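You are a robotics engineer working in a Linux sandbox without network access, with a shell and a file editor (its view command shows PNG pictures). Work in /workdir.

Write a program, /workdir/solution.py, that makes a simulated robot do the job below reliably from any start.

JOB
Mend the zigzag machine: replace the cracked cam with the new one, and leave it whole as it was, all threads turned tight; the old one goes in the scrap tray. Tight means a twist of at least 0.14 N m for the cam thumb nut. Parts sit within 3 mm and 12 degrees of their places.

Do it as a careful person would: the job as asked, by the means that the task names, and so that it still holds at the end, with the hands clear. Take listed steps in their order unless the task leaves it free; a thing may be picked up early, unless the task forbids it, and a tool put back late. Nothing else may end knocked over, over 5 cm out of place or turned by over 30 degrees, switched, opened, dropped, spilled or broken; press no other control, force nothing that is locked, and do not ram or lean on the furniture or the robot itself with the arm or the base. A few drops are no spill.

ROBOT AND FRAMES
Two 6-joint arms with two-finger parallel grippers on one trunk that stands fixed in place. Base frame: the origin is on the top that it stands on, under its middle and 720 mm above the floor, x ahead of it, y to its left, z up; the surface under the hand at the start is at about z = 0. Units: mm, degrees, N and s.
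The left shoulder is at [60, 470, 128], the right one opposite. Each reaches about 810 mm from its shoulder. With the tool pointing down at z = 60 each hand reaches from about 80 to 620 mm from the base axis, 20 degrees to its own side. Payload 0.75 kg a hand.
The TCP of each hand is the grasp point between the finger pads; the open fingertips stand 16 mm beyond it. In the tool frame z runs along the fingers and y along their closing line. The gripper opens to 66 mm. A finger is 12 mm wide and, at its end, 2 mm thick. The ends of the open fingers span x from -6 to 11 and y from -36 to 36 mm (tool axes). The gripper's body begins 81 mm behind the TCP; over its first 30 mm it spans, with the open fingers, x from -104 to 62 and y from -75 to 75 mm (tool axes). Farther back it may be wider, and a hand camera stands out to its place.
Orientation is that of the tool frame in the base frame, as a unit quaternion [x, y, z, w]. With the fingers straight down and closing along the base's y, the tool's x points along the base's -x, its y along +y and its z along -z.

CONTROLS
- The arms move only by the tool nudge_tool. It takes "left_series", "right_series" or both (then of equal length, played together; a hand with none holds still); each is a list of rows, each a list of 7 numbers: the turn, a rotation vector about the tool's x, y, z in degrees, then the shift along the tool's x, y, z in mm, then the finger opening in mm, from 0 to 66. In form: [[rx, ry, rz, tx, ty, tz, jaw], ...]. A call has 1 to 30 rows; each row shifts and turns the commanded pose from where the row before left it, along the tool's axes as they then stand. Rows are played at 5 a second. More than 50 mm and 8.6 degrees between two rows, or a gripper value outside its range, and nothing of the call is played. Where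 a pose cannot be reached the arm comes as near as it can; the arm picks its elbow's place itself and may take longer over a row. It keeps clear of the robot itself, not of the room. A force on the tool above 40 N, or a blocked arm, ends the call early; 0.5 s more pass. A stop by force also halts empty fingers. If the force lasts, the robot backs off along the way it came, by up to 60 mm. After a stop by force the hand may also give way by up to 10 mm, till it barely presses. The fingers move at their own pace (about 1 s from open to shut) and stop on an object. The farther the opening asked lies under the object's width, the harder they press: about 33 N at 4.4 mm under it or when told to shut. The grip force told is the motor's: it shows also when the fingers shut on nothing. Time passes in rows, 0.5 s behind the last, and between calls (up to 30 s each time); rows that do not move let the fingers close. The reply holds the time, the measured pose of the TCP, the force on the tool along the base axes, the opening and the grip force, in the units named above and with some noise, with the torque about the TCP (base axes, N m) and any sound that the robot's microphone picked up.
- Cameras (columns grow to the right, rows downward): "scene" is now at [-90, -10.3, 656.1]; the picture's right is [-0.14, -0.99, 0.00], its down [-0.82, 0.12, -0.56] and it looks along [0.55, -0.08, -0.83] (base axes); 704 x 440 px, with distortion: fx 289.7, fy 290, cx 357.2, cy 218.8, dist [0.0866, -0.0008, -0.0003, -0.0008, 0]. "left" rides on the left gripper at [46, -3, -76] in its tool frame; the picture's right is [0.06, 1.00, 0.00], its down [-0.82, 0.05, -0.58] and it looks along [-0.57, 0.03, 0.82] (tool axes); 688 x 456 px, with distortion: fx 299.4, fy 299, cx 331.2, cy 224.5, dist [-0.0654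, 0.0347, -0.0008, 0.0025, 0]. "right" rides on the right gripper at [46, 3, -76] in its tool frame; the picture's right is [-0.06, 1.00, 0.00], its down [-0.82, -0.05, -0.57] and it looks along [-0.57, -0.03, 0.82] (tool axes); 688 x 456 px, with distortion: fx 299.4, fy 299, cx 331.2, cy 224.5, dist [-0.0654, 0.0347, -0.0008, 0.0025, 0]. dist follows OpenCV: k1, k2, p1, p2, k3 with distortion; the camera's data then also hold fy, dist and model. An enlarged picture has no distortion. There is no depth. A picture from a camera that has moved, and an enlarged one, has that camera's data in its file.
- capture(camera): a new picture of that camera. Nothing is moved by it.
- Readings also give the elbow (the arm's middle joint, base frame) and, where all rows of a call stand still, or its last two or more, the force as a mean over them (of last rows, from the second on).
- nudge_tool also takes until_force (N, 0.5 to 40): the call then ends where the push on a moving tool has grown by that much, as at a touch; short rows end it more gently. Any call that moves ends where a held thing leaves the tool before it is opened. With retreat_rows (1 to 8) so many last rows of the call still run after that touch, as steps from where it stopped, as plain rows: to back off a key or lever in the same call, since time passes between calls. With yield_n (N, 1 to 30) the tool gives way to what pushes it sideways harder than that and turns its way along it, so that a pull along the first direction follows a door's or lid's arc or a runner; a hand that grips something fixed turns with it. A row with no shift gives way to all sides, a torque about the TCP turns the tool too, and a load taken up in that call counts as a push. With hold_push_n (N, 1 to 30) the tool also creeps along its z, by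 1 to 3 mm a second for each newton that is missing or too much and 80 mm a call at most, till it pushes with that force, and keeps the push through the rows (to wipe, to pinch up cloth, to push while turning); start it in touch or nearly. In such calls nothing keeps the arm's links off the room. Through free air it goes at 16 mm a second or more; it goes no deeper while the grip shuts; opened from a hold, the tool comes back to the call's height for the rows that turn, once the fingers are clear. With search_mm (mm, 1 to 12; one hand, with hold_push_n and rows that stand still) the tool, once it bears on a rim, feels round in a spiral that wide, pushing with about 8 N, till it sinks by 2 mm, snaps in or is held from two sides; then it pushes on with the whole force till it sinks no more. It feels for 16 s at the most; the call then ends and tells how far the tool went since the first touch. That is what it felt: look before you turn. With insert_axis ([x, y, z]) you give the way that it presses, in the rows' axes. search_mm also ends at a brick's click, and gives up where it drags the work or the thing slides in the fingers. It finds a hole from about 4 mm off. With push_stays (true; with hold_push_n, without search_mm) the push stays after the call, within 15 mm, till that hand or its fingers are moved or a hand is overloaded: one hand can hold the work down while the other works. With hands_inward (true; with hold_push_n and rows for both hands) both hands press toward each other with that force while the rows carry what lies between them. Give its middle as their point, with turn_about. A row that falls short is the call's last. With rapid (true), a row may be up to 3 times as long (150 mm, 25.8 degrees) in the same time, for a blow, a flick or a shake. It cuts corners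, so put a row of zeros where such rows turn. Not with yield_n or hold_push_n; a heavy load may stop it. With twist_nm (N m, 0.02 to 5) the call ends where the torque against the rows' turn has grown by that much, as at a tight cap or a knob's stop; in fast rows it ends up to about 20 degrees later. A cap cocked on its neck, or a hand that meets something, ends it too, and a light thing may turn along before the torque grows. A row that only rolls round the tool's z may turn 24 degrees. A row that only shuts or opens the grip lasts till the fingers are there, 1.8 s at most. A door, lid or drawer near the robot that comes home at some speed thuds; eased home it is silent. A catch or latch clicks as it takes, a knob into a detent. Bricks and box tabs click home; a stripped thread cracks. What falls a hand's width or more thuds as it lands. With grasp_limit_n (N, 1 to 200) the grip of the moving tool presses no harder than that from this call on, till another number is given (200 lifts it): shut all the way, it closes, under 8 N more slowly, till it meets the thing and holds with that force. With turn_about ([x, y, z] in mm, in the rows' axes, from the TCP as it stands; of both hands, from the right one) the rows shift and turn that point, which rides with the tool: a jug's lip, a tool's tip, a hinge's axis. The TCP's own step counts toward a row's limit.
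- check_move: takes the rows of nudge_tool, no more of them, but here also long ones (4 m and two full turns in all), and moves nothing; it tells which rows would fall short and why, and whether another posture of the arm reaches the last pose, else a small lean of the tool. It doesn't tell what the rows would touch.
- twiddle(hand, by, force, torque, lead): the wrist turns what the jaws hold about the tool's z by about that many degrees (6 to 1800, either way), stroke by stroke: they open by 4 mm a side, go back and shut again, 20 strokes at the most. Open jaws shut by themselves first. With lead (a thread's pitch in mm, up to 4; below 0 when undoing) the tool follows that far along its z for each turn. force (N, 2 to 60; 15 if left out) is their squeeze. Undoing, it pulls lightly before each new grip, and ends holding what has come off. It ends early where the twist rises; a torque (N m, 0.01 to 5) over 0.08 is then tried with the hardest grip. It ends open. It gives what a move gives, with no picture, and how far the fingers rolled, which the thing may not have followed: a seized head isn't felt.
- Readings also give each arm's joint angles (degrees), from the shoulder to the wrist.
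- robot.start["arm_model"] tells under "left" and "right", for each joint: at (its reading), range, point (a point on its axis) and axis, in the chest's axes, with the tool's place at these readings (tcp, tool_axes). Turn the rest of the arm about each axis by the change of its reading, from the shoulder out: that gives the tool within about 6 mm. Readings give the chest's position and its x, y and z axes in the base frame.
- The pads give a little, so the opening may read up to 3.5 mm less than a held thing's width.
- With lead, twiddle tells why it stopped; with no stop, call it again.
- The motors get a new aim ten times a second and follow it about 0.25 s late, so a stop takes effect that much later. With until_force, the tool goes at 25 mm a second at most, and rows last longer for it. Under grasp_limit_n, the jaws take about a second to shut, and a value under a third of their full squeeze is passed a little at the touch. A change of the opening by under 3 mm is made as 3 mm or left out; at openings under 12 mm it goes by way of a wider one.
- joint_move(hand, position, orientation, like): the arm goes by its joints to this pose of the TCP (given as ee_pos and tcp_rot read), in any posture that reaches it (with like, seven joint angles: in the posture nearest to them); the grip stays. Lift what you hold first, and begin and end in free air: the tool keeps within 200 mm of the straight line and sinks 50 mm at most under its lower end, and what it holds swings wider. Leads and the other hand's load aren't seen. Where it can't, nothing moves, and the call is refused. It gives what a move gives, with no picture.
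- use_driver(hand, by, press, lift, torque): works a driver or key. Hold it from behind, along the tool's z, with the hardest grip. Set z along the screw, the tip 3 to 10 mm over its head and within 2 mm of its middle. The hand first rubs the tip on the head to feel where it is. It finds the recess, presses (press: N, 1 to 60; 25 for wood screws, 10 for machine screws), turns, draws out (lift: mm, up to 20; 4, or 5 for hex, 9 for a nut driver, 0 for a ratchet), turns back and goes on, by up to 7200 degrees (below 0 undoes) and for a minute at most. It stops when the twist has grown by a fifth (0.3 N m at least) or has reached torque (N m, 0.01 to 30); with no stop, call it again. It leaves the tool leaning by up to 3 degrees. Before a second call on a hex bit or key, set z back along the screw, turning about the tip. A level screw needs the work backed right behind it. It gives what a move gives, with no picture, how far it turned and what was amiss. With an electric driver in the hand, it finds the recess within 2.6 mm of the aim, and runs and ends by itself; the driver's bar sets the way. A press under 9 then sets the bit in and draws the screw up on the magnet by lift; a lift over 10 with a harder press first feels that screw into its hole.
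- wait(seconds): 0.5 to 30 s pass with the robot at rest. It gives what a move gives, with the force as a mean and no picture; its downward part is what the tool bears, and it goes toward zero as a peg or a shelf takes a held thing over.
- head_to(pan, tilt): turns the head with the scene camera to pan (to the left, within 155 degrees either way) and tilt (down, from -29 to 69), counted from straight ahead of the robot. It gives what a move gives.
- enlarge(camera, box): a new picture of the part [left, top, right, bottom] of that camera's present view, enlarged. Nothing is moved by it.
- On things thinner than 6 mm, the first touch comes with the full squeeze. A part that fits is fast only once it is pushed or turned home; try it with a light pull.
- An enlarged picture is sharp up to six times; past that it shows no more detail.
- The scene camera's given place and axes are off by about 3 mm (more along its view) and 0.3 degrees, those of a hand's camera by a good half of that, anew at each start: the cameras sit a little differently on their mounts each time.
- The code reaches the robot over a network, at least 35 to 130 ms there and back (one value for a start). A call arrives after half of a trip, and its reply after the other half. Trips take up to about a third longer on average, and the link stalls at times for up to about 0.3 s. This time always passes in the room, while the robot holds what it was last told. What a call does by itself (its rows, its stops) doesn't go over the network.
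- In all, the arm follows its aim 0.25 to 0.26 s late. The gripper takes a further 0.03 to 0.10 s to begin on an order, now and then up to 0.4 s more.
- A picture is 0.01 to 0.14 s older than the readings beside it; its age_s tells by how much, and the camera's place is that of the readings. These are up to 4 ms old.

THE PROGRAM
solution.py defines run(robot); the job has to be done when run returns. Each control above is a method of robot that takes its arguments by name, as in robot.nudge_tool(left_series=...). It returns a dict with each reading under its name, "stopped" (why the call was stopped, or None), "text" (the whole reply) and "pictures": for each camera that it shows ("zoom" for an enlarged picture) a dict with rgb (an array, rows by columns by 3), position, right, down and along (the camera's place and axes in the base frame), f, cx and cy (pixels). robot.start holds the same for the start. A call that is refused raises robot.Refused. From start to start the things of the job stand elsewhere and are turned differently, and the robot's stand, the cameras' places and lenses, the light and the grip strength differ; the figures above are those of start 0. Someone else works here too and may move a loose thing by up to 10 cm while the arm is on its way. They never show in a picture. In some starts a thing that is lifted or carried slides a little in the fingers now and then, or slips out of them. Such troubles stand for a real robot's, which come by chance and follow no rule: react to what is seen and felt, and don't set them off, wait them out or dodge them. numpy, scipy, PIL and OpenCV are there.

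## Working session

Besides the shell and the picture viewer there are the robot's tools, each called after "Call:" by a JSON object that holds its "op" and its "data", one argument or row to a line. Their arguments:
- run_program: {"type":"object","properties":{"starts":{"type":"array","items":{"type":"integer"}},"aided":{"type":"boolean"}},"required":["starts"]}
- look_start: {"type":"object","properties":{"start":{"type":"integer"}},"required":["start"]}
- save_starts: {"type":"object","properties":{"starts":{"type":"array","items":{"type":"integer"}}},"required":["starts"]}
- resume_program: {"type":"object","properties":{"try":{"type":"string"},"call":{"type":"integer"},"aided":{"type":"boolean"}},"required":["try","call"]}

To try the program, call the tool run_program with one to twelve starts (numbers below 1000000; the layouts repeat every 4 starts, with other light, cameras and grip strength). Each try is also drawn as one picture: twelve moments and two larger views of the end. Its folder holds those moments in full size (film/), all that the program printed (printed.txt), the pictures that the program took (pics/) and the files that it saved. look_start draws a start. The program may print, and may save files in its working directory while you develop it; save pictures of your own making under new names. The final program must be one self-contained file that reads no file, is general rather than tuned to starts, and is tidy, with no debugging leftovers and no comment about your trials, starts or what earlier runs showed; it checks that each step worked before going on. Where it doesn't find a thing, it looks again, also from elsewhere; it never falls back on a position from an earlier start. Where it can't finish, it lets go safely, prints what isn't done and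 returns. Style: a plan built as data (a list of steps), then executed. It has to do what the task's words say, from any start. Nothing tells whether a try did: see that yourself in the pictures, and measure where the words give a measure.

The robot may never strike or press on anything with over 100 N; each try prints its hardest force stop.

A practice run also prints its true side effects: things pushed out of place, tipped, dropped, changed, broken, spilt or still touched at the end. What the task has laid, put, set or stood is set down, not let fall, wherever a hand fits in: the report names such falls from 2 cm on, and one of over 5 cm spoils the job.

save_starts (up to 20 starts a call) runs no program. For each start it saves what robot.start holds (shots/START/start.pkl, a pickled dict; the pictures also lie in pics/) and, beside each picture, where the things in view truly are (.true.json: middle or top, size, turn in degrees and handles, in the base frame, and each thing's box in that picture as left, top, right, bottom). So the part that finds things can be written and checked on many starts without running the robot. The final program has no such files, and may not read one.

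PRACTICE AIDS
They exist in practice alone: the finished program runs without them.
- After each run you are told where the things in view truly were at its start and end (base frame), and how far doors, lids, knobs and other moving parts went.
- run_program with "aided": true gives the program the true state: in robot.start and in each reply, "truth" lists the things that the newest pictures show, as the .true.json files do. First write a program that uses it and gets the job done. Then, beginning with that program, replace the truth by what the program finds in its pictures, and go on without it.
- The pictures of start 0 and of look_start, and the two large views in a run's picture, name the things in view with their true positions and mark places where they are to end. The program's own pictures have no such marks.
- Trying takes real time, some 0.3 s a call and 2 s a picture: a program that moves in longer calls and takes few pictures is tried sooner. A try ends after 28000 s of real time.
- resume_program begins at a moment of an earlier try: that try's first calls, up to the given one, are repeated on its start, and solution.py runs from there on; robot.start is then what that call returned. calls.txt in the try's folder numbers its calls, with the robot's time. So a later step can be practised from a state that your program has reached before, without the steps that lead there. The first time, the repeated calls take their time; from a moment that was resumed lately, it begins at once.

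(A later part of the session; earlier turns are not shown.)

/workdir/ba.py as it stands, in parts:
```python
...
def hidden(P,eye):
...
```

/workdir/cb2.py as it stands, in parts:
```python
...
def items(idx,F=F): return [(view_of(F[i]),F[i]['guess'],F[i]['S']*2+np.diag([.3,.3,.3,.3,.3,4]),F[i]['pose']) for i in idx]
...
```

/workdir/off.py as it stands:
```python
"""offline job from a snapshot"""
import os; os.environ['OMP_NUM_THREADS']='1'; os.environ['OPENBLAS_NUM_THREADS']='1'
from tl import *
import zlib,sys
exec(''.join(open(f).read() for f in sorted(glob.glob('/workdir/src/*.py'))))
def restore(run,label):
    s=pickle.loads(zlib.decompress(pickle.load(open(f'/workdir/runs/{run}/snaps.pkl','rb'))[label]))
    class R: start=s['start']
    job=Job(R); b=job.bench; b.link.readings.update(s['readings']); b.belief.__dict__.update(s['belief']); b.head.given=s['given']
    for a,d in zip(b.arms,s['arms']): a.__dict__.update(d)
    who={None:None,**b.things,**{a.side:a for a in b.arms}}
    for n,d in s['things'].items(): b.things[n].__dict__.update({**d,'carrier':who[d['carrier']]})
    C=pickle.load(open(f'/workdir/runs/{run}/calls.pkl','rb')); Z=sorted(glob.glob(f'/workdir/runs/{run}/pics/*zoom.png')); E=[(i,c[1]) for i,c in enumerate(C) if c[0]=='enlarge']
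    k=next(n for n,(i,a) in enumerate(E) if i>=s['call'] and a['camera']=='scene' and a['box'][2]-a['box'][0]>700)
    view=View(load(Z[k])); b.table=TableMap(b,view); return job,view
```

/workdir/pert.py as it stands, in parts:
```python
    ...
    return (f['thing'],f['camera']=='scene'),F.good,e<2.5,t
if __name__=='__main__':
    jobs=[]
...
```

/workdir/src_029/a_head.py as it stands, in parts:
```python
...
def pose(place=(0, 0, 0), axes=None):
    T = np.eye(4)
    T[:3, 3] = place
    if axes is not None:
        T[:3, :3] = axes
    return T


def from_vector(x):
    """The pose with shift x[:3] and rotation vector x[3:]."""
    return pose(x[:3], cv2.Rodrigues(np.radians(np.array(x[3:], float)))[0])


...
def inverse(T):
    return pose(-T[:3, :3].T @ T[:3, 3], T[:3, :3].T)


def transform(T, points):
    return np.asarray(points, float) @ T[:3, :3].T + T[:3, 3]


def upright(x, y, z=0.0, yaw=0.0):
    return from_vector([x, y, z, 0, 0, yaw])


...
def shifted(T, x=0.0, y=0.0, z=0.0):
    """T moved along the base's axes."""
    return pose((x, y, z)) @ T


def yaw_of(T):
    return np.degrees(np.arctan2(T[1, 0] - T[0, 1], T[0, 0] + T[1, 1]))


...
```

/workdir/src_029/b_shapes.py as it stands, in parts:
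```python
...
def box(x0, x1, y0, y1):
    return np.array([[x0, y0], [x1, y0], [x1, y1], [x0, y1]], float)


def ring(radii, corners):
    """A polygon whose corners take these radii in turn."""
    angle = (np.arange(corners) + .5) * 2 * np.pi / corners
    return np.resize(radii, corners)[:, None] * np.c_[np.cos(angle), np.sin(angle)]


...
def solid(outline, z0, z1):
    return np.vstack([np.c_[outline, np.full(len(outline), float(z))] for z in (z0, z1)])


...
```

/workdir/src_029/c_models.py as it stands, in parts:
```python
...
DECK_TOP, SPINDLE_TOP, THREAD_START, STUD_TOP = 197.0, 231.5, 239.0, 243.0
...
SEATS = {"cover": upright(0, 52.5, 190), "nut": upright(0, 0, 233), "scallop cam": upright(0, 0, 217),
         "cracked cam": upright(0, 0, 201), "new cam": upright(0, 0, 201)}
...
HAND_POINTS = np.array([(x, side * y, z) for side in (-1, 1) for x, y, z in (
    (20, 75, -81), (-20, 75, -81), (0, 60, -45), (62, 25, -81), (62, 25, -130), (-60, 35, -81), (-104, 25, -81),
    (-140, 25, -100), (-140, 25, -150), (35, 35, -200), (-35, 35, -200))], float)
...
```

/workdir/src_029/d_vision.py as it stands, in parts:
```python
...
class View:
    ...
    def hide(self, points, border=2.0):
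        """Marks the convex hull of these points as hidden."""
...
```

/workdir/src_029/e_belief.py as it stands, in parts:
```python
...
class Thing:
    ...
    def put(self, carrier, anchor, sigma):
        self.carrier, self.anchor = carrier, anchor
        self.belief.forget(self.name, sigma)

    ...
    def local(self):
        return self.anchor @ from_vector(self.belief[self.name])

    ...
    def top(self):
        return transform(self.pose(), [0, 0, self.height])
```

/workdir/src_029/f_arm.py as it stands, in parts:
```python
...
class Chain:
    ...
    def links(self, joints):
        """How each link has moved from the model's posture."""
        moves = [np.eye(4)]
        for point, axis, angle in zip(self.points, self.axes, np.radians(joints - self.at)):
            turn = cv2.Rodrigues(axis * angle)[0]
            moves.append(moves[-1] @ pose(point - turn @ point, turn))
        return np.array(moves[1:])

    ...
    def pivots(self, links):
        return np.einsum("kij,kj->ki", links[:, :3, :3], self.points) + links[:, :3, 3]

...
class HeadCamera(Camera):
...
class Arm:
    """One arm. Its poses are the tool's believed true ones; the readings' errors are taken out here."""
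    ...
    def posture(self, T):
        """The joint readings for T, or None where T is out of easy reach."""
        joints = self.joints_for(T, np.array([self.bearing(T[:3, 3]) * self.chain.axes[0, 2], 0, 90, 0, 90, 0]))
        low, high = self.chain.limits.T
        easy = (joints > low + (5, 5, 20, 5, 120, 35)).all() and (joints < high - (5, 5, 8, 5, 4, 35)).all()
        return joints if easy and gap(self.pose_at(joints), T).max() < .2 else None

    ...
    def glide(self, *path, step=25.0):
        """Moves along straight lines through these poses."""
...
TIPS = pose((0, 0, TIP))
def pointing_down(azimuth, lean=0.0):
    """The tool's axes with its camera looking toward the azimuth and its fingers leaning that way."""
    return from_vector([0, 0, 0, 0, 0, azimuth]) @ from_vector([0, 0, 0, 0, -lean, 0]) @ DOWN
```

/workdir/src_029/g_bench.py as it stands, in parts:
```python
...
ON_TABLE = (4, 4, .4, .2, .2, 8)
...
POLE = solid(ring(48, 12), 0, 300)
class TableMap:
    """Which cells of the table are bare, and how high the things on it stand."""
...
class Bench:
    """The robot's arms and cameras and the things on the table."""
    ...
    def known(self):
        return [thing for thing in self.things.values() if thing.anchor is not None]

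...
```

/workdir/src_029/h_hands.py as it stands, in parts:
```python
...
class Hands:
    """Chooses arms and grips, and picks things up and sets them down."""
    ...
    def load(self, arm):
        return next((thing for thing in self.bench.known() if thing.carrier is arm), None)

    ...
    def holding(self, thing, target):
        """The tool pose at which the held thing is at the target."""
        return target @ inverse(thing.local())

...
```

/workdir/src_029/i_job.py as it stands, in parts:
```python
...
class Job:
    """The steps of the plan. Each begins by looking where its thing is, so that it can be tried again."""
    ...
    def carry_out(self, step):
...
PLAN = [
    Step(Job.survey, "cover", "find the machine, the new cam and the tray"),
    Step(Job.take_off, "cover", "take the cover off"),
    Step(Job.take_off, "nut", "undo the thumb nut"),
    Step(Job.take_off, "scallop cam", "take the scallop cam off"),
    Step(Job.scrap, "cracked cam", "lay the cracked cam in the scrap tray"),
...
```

```bash
cd /workdir && cat tl.py | head -30; ls runs | tr '\n' ' ' | tail -c 900; df -h /workdir | tail -1; du -sh runs
```

```text
import numpy as np, json, cv2, glob, pickle
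from PIL import Image, ImageDraw
from scipy.spatial.transform import Rotation as Rot
np.set_printoptions(precision=2,suppress=True,linewidth=200)
def load(f):
    f=f.replace('.png','')
    c=json.load(open(f+'.json'))
    for k in('position','right','down','along'):c[k]=np.array(c[k],float)
    c['rgb']=np.array(Image.open(f+'.png').convert('RGB')); return c
def projP(c,P):
    d=P-c['position']; z=d@c['along']; x=d@c['right']/z; y=d@c['down']/z
    D=c.get('dist')
    if D is not None:
        r=x*x+y*y;k=1+D[0]*r+D[1]*r*r
        x,y=x*k+2*D[2]*x*y+D[3]*(r+2*x*x),y*k+D[2]*(r+2*y*y)+2*D[3]*x*y
    return np.stack([c['f']*x+c['cx'],c.get('fy',c['f'])*y+c['cy']],-1)
def ortho(c,z,x0,x1,y0,y1,s=4,grid=10):
    # image up = +x, right = -y
    xs=x1-(np.arange(int((x1-x0)*s))+.5)/s; ys=y1-(np.arange(int((y1-y0)*s))+.5)/s
    X,Y=np.meshgrid(xs,ys,indexing='ij'); uv=projP(c,np.stack([X,Y,0*X+z],-1)).astype(np.float32)
    im=Image.fromarray(cv2.remap(c['rgb'],uv[...,0],uv[...,1],cv2.INTER_CUBIC)); d=ImageDraw.Draw(im)
    if grid:
        for x in np.arange(np.ceil(x0/grid)*grid,x1,grid):
            v=(x1-x)*s; d.text((0,v-5),str(int(x)),fill=(255,255,0))
            for y in np.arange(np.ceil(y0/grid)*grid,y1,grid):
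                u=(y1-y)*s; d.line([u-2,v,u+2,v],fill=(255,255,0)); d.line([u,v-2,u,v+2],fill=(255,255,0))
        for y in np.arange(np.ceil(y0/grid)*grid,y1,grid):
            d.text(((y1-y)*s-8,0),str(int(y)),fill=(255,255,0))
    return im
def stack(ims,out,cols=1):
3 022_start4 022_start5 023_start10 023_start5 023_start6 023_start7 023_start8 023_start9 024_start9 025_start11 025_start12 025_start13 025_start14 025_start15 025_start16 025_start17 025_start18 025_start19 025_start20 025_start21 025_start22 026_start22 026_start23 026_start24 026_start25 026_start26 026_start27 026_start28 026_start29 026_start30 026_start31 026_start32 026_start33 027_start34 027_start35 027_start36 027_start37 027_start38 027_start39 027_start40 027_start41 027_start42 027_start43 027_start44 027_start45 028_start0 028_start1 028_start2 028_start3 028_start4 028_start5 029_start38 029_start46 029_start47 029_start48 029_start49 029_start50 029_start51 029_start52 029_start53 029_start54 029_start55 029_start56 030_start38 031_start57 031_start58 031_start59 031_start60 031_start61 031_start62 031_start63 031_start64 031_start65 031_start66 031_start67 031_start68 /dev/vda        252G  7.7G   74G  10% /
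6.3G	runs
```

```bash
cd /workdir && cat > mock.py <<'EOF'
"""dry run of the plan on made-up layouts: perfect kinematics, perfect sight; reports reach trouble and collisions"""
from off import *
import multiprocessing as mp, traceback, builtins, collections
S=pickle.loads(zlib.decompress(pickle.load(open('/workdir/runs/029_start50/snaps.pkl','rb'))['1']))
W={}
def inside(hull_eq,P,m=0): return ((P@hull_eq[:,:3].T+hull_eq[:,3])<m).all(1)
from scipy.spatial import ConvexHull
def obstacles(b,arm):
    O={'leaflet':W['leaflet'],'pole':POLE}
    for t in b.things.values():
        if t.name in('machine','cover','tray') and not isinstance(t.carrier,Arm) and t.anchor is not None:
            for k,body in enumerate(t.body[:1] if t.name=='cover' else t.body): O[t.name+str(k)]=transform(t.pose(),body)
    return {k:ConvexHull(v).equations for k,v in O.items()}
def play(self,aims):
    b=W['job'].bench; O=obstacles(b,self); load=W['job'].hands.load(self)
    for q in aims:
        if abs(q-self.joints).max()>40: W['notes'].add(f'jump {abs(q-self.joints).argmax()} in {W["step"]}')
        self.joints=q; T=self.pose(); tips=(T@TIPS)[:3,3]
        P=np.vstack([tips+s*(transform(T,HAND_POINTS)-tips) for s in(.5,.75,1)]); e,w=self.chain.pivots(self.chain.links(q))[[2,4]]
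        for k,eq in O.items():
            if inside(eq,P).any(): W['notes'].add(f'hand hits {k} in {W["step"]}')
            if inside(eq,np.linspace(e,w,10),35).any(): W['notes'].add(f'forearm hits {k} in {W["step"]}')
            if load and k in('leaflet','pole') and inside(eq,transform(load.pose(),np.vstack(load.body))).any(): W['notes'].add(f'load hits {k} in {W["step"]}')
        if P[:,2].min()<0: W['notes'].add('hand in table')
Arm.play=play; Arm.aim=lambda s,g,st:g; Arm.find_command=lambda s:None; Arm.opening=lambda s:getattr(s,'_open',66)
def set_jaw(s,o):
    s.jaw=o; b=W['job'].bench; tips=(s.pose()@TIPS)[:3,3]
    t=min((t for t in b.known() if t.grip),key=lambda t:np.linalg.norm(transform(t.pose(),[0,0,t.grip.height])-tips)); s._open=o or t.grip.width; return s._open
Arm.set_jaw=set_jaw
def roll(s,a,pace=0,**k):
    s.joints=s.joints+np.r_[0,0,0,0,0,a*np.sign(s.chain.axes[5]@s.chain.tool[:3,2])]; return 'x' if k and W['job'].bench.nut.local()[2,3]<233.2 else None
Arm.roll=roll; Job.tighten=lambda s,a:.3
def along(s,arm):
    before=arm.pose(); arm.glide(shifted(before,z=7),step=3)
    if W['step']=='undo the thumb nut': return True
    arm.glide(before); return False
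Job.comes_along=along
Bench.see=lambda *a,**k:True; Bench.calibrate_hand_camera=lambda *a:None; HeadCamera.turn_to=lambda *a:None; HeadCamera.picture=lambda *a,**k:None
def search(s,cam,thing,*a): thing.put(None,W[thing.name],ON_TABLE); return True
Bench.search=search
def press(s,thing,target,depth):
    floor=(s.bench.machine.pose()@SEATS[thing.name])[2,3] if target[2,3]>100 else target[2,3]
    if thing.name=='nut' and floor>100: floor=THREAD_START
    z=max(target[2,3]-depth,floor); thing.carrier.glide(s.holding(thing,shifted(target,z=z-target[2,3])),step=3); return z-target[2,3]
Hands.press=press
_tm=TableMap.__init__; _paint=None
def tminit(s,bench,view):
    class V(View):
        def __init__(v): pass
    v=V(); L=bench.head.lens; v.f,v.centre=L.f,L.centre; v.hidden=np.zeros_like(L.hidden); to=inverse(bench.head.pose())
    def mask(body): v.hidden[:]=0; v.hide(transform(to,body),0); return v.hidden>0
    im=np.full(L.rgb.shape,120,np.float32); im[mask(solid(box(-50,650,-630,630),0,0))]=(60,90,140); im[mask(W['leaflet'])]=200
    v.rgb=v.soft=im; _tm(s,bench,v)
TableMap.__init__=tminit
def face(s):
    x,y,z=s.machine.top()*[1,1,.4]+[60,60,0]-s.head.given[:3,3]; pan=np.degrees(np.arctan2(y,x)); tilt=min(68,np.degrees(np.arctan2(-z,np.hypot(x,y))))
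    s.head.given=pose(s.head.given[:3,3],(from_vector([0,0,0,0,0,pan])@from_vector([0,0,0,0,tilt,0]))[:3,:3]@np.array([[0,0,1],[-1,0,0],[0,-1,0]]))
Bench.face_machine=face
def print(*a): W['said'].append(' '.join(a))
def layout(seed):
    r=np.random.default_rng(seed); sh=np.array([[60,470],[60,-470]])
    while True:
        m=upright(r.uniform(160,300),r.uniform(-220,140),0,r.uniform(-25,25)) if seed else upright(195,5); s=r.choice([1,1,-1]) if seed else 1
        cam=upright(*((m[0,3]-30+r.uniform(-60,100),m[1,3]+50+s*r.uniform(240,330)) if seed else (165,320)),0,r.uniform(0,360)); tray=upright(*((m[0,3]-50+r.uniform(-50,100),m[1,3]+50-s*r.uniform(290,360)) if seed else (145,-260)),0,r.uniform(-25,25)*bool(seed))
        ly=r.choice([-1,1])*r.uniform(280,380) if seed else -315; leaf=transform(upright(r.uniform(400,480),ly,0,np.sign(ly)*r.uniform(-10,20)),np.vstack([solid(box(-75,75,-190,190),0,0),solid(box(55,60,-190,190),265,265)]))
        B=[transform(m,solid(box(-85,85,-125,225),0,50)),transform(cam,solid(box(-35,35,-35,35),0,50)),transform(tray,solid(box(-55,55,-65,65),0,50)),leaf,POLE]+[solid(ring(118,12),0,50)+[*q,0] for q in sh]
        H=[cv2.convexHull(np.float32(b[:,:2])) for b in B]
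        if all(cv2.intersectConvexConvex(a,b)[0]==0 for i,a in enumerate(H) for b in H[:i]) and min(np.linalg.norm(sh-m[:2,3],axis=1))<500: return m,cam,tray,leaf
def one(seed):
    m,cam,tray,leaf=layout(seed); W.update({'cover':m@SEATS['cover'],'new cam':cam,'tray':tray,'leaflet':leaf,'notes':set(),'said':[]})
    class R: start=S['start']
    job=W['job']=Job(R); ok=True
    try:
        for st in PLAN:
            W['step']=st.text
            if not job.carry_out(st): ok=False; break
    except Exception: ok=False; W['said'].append(traceback.format_exc()[-400:])
    f=lambda T:f'({T[0,3]:.0f},{T[1,3]:.0f},{yaw_of(T):.0f})'
    return f"{seed:3d} {'ok  ' if ok else 'FAIL'} m{f(m)} cam{f(cam)} tray{f(tray)} leaf{leaf.mean(0)[:2].round()} {sorted(W['notes'])} {list(dict.fromkeys(W['said'][:]))[:3] if len(W['said'])>1 or not ok else ''}"
if __name__=='__main__':
    seeds=range(*map(int,sys.argv[1].split(':'))) if ':' in sys.argv[1] else map(int,sys.argv[1].split(','))
    for l in mp.Pool(2).imap(one,seeds): builtins.print(l,flush=True)
EOF
time python3 mock.py 0:4
```

```text
  0 ok   m(195,5,0) cam(165,320,-131) tray(145,-260,0) leaf[ 432. -310.] [] 
  1 FAIL m(270,-111,-2) cam(245,-319,94) tray(283,249,-1) leaf[ 505. -384.] [] []
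  2 FAIL m(254,-68,7) cam(273,-293,67) tray(206,308,20) leaf[453. 366.] [] []
the nut holds a twist of 0.30 N m
take the cover off: the left arm does not reach [298.   6. 352.]
while freeing the left hand: the left arm does not reach [277. -26. 352.]
while freeing the left hand: the left arm does not reach [277.  -4. 352.]
while freeing the left hand: no hand can bring the cover to a free place
take the cover off: the left arm does not reach [272.  -5. 352.]
while freeing the left hand: no hand can bring the cover to a free place
while freeing the left hand: no hand can bring the cover to a free place
while freeing the left hand: no hand can bring the cover to a free place
take the cover off: the left arm does not reach [272.  -5. 352.]
while freeing the left hand: no hand can bring the cover to a free place
while freeing the left hand: no hand can bring the cover to a free place
while freeing the left hand: no hand can bring the cover to a free place
take the cover off: the left arm does not reach [272.  -5. 352.]
while freeing the left hand: no hand can bring the cover to a free place
while freeing the left hand: no hand can bring the cover to a free place
while freeing the left hand: no hand can bring the cover to a free place
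take the cover off: the left arm does not reach [272.  -5. 352.]
while freeing the left hand: no hand can bring the cover to a free place
while freeing the left hand: no hand can bring the cover to a free place
while freeing the left hand: no hand can bring the cover to a free place
take the cover off: the right arm does not reach [254. -43. 354.]
while freeing the right hand: the right arm does not reach [257. -43. 354.]
while freeing the right hand: the right arm does not reach [249. -43. 354.]
while freeing the right hand: the right arm does not reach [244. -40. 354.]
take the cover off: the right arm does not reach [246. -50. 354.]
while freeing the right hand: no hand can bring the cover to a free place
while freeing the right hand: no hand can bring the cover to a free place
while freeing the right hand: no hand can bring the cover to a free place
take the cover off: the right arm does not reach [246. -50. 354.]
while freeing the right hand: no hand can bring the cover to a free place
while freeing the right hand: no hand can bring the cover to a free place
while freeing the right hand: no hand can bring the cover to a free place
take the cover off: the right arm does not reach [246. -50. 354.]
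while freeing the right hand: no hand can bring the cover to a free place
while freeing the right hand: no hand can bring the cover to a free place
while freeing the right hand: no hand can bring the cover to a free place
take the cover off: the right arm does not reach [246. -50. 354.]
while freeing the right hand: no hand can bring the cover to a free place
while freeing the right hand: no hand can bring the cover to a free place
while freeing the right hand: no hand can bring the cover to a free place
take the cover off: the right arm does not reach [245. 101. 344.]
take the cover off: the right arm does not reach [245. 101. 344.]
take the cover off: the right arm does not reach [245. 101. 344.]
take the cover off: the right arm does not reach [245. 101. 344.]
take the cover off: the right arm does not reach [245. 101. 344.]
  3 FAIL m(226,58,-23) cam(196,357,-122) tray(266,-196,7) leaf[487. 316.] [] []
real	0m9.651s
user	0m15.357s
sys	0m0.062s
```

```bash
cd /workdir && python3 - <<'EOF'
s=open('mock.py').read()
s=s.replace("def print(*a): W['said'].append(' '.join(a))","""import off
def _p(*a):
    e=sys.exc_info()[2]; where='/'.join(f.name for f in traceback.extract_tb(e)[1:]) if e else ''
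    if 'twist' not in a[0]: W['said'].append(' '.join(a)+' @'+where)
off.print=_p""").replace("""{list(dict.fromkeys(W['said'][:]))[:3] if len(W['said'])>1 or not ok else ''}\"""","""\"+''.join('\\n        '+s for s in list(dict.fromkeys(W['said'][:]))[:int(os.environ.get('N',1))])""")
open('mock.py','w').write(s)
EOF
time python3 mock.py 0:40
python3 - <<'EOF'
from off import *
S=pickle.loads(zlib.decompress(pickle.load(open('/workdir/runs/029_start50/snaps.pkl','rb'))['1']))
class R: start=S['start']
j=Job(R); a=j.bench.arms[0]; print(a.chain.limits, a.chain.points, a.chain.axes, a.chain.tool, a.chain.at, sep='\n')
# reach map: max radius for lean and height
for lean in (0,6,12,20,30,45):
    row=[]
    for z in (10,100,200,240,260,300,340,380,420):
        rs=[r for r in range(100,760,5) if a.posture(pose((60+r,470,z))@pointing_down(0,lean)@inverse(TIPS)) is not None]
        row.append(f'{min(rs)}-{max(rs)}' if rs else '-')
    print(lean,row)
EOF
```

```text
  0 ok   m(195,5,0) cam(165,320,-131) tray(145,-260,0) leaf[ 432. -310.] [] 
  1 FAIL m(270,-111,-2) cam(245,-319,94) tray(283,249,-1) leaf[ 505. -384.] [] 
        take the cover off: the left arm does not reach [298.   6. 352.] @take_off/move_aside/leave/travel/travel/glide
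  2 FAIL m(254,-68,7) cam(273,-293,67) tray(206,308,20) leaf[453. 366.] [] 
        take the cover off: the right arm does not reach [254. -43. 354.] @take_off/move_aside/leave/travel/travel/glide
  3 FAIL m(226,58,-23) cam(196,357,-122) tray(266,-196,7) leaf[487. 316.] [] 
        take the cover off: the right arm does not reach [245. 101. 344.] @take_off/move_aside/pick/lift/glide
  4 FAIL m(230,125,-8) cam(224,473,-22) tray(217,-134,21) leaf[ 483. -331.] [] 
        take the cover off: no hand can bring the cover to a free place @take_off/move_aside/choose_aside
  5 ok   m(273,71,1) cam(191,395,147) tray(179,-173,25) leaf[ 447. -347.] [] 
  6 ok   m(297,78,14) cam(240,444,156) tray(291,-171,-16) leaf[ 489. -333.] [] 
  7 FAIL m(248,103,14) cam(206,-166,2) tray(271,499,-2) leaf[ 451. -309.] [] 
        take the cover off: no hand can bring the cover to a free place @take_off/move_aside/choose_aside
  8 FAIL m(206,135,-9) cam(255,461,158) tray(162,-112,-1) leaf[449. 302.] [] 
        take the cover off: no hand can bring the cover to a free place @take_off/move_aside/choose_aside
  9 FAIL m(259,-20,21) cam(228,-265,172) tray(278,333,-22) leaf[ 506. -290.] [] 
        take the cover off: the right arm does not reach [241.  26. 351.] @take_off/move_aside/pick/lift/glide
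 10 FAIL m(298,71,17) cam(281,427,-152) tray(266,-188,18) leaf[493. 295.] [] 
        take the cover off: no hand can bring the cover to a free place @take_off/move_aside/choose_aside
 11 FAIL m(199,-170,14) cam(191,193,-162) tray(246,-425,3) leaf[457. 332.] [] 
        take the cover off: the left arm does not reach [ 184. -114.  350.] @take_off/move_aside/pick/lift/glide
 12 FAIL m(244,-69,-9) cam(279,303,-98) tray(234,-359,2) leaf[ 501. -335.] [] 
        take the cover off: the left arm does not reach [260.   9. 353.] @take_off/move_aside/leave/travel/travel/glide
 13 FAIL m(276,-191,3) cam(250,-470,-69) tray(252,185,21) leaf[ 491. -323.] [] 
        take the cover off: no hand can bring the cover to a free place @take_off/move_aside/choose_aside
 14 FAIL m(276,-90,10) cam(289,249,-86) tray(284,-363,4) leaf[433. 359.] [] 
        take the cover off: the left arm does not reach [267. -36. 351.] @take_off/move_aside/pick/lift/glide
 15 ok   m(257,74,-8) cam(258,377,-101) tray(209,-198,24) leaf[ 496. -361.] [] 
 16 FAIL m(239,-65,-20) cam(249,227,-45) tray(267,-308,15) leaf[ 484. -296.] [] 
        take the cover off: the left arm does not reach [262.  15. 353.] @take_off/move_aside/leave/travel/travel/glide
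 17 FAIL m(278,-95,2) cam(191,-305,30) tray(215,246,-10) leaf[479. 325.] [] 
        lay the cracked cam in the scrap tray: the left arm does not reach [271. -66. 296.] @scrap/travel/travel/glide
 18 ok   m(216,38,-11) cam(281,379,-128) tray(202,-235,-19) leaf[ 486. -320.] [] 
 19 FAIL m(225,124,-7) cam(222,423,60) tray(247,-153,9) leaf[496. 333.] [] 
        take the cover off: no hand can bring the cover to a free place @take_off/move_aside/choose_aside
 20 FAIL m(199,-54,-19) cam(175,242,36) tray(247,-343,-3) leaf[450. 344.] [] 
        take the cover off: the right arm does not reach [240. -44. 354.] @take_off/move_aside/leave/travel/travel/glide
 21 FAIL m(259,-192,5) cam(316,-384,4) tray(174,171,19) leaf[ 481. -332.] [] 
        take the cover off: no hand can bring the cover to a free place @take_off/move_aside/choose_aside
 22 FAIL m(211,-148,-21) cam(195,231,-53) tray(237,-392,3) leaf[433. 343.] [] 
        fit the new cam: the new cam had to be moved to a handier place first @put_on/fetch
 23 ok   m(257,11,-19) cam(272,378,73) tray(190,-279,-1) leaf[ 456. -317.] [] 
 24 ok   m(261,78,9) cam(306,390,92) tray(260,-179,14) leaf[ 496. -320.] [] 
 25 FAIL m(270,-167,2) cam(306,148,149) tray(226,-417,9) leaf[469. 340.] [] 
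        take the cover off: no hand can bring the cover to a free place @take_off/move_aside/choose_aside
 26 FAIL m(226,-118,-20) cam(263,-335,99) tray(242,271,-13) leaf[ 483. -356.] [] 
        take the cover off: the left arm does not reach [261. -16. 352.] @take_off/move_aside/leave/travel/travel/glide
 27 FAIL m(287,-111,-7) cam(240,250,162) tray(284,-414,-24) leaf[490. 319.] [] 
        take the cover off: the left arm does not reach [285. -12. 352.] @take_off/move_aside/leave/travel/travel/glide
 28 FAIL m(279,99,13) cam(197,-121,-45) tray(322,476,14) leaf[ 493. -320.] [] 
        take the cover off: no hand can bring the cover to a free place @take_off/move_aside/choose_aside
 29 ok   m(167,-38,1) cam(98,254,142) tray(124,-279,-13) leaf[ 477. -368.] ['hand hits machine0 in fit the new cam'] 
 30 FAIL m(286,114,-13) cam(226,439,172) tray(230,-149,-12) leaf[ 439. -301.] [] 
        take the cover off: no hand can bring the cover to a free place @take_off/move_aside/choose_aside
 31 FAIL m(189,-67,-20) cam(148,225,-57) tray(224,-343,7) leaf[ 480. -349.] [] 
        take the cover off: the left arm does not reach [207. -18. 340.] @take_off/move_aside/pick/lift/glide
 32 FAIL m(182,-14,-6) cam(202,364,-12) tray(183,-312,-2) leaf[ 472. -316.] [] 
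        undo the thumb nut: the left arm does not reach [191.   2. 292.] @take_off/move_aside/leave/travel/travel/glide
 33 ok   m(222,-15,20) cam(226,307,-88) tray(204,-269,1) leaf[ 433. -301.] [] 
 34 FAIL m(292,-214,5) cam(265,-433,-160) tray(217,129,15) leaf[502. 333.] [] 
        take the cover off: no hand can bring the cover to a free place @take_off/move_aside/choose_aside
 35 FAIL m(207,-55,22) cam(133,235,163) tray(244,-352,20) leaf[440. 371.] [] 
        take the cover off: the right arm does not reach [199. -29. 354.] @take_off/move_aside/leave/travel/travel/glide
 36 FAIL m(185,-77,20) cam(205,-313,-167) tray(217,281,-18) leaf[ 461. -318.] [] 
        take the cover off: the left arm does not reach [168. -27. 345.] @take_off/move_aside/pick/lift/glide
 37 ok   m(178,35,-15) cam(201,331,111) tray(154,-249,-5) leaf[ 490. -374.] [] 
 38 FAIL m(254,-76,1) cam(229,233,-60) tray(232,-360,7) leaf[ 439. -303.] [] 
        take the cover off: the left arm does not reach [260.   3. 353.] @take_off/move_aside/leave/travel/travel/glide
 39 FAIL m(268,-36,-16) cam(275,287,86) tray(290,-278,3) leaf[ 465. -383.] [] 
        take the cover off: the left arm does not reach [283.  14. 340.] @take_off/move_aside/pick/lift/glide
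[[-175.  175.]
 [-104.   70.]
 [   2.  178.]
 [-175.  175.]
 [-105.  126.]
 [-175.  175.]]
[[ 60.  470.1  79.8]
 [ 60.  470.1 127.8]
 [ 18.6 470.2 430.9]
 [208.9 469.9 492.5]
 [304.  469.7 523.2]
 [302.1 469.9 418.5]]
[[ 0.    0.   -1.  ]
 [ 0.    1.    0.  ]
 [ 0.    1.    0.  ]
 [-0.95  0.   -0.31]
 [ 0.    1.    0.  ]
 [ 0.02 -0.    1.  ]]
[[ -1.    -0.    -0.02 300.4 ]
 [ -0.     1.     0.   470.1 ]
 [  0.02   0.    -1.   323.5 ]
 [  0.     0.     0.     1.  ]]
[  0.09 -19.01  91.08  -0.12 109.     0.18]
0 ['100-595', '100-570', '100-525', '100-505', '100-490', '100-455', '115-395', '-', '-']
6 ['100-615', '100-595', '100-550', '100-525', '100-515', '100-480', '100-440', '145-370', '-']
12 ['110-640', '100-615', '100-575', '100-550', '100-540', '100-510', '100-470', '100-425', '185-335']
20 ['150-670', '100-650', '100-610', '100-585', '100-575', '100-545', '100-510', '100-465', '100-415']
30 ['200-705', '100-685', '100-650', '100-630', '100-615', '100-590', '100-555', '100-520', '100-470']
45 ['660-745', '130-740', '100-710', '100-690', '100-680', '100-660', '100-630', '100-595', '100-555']
real	3m15.156s
user	6m26.329s
sys	0m0.587s
```

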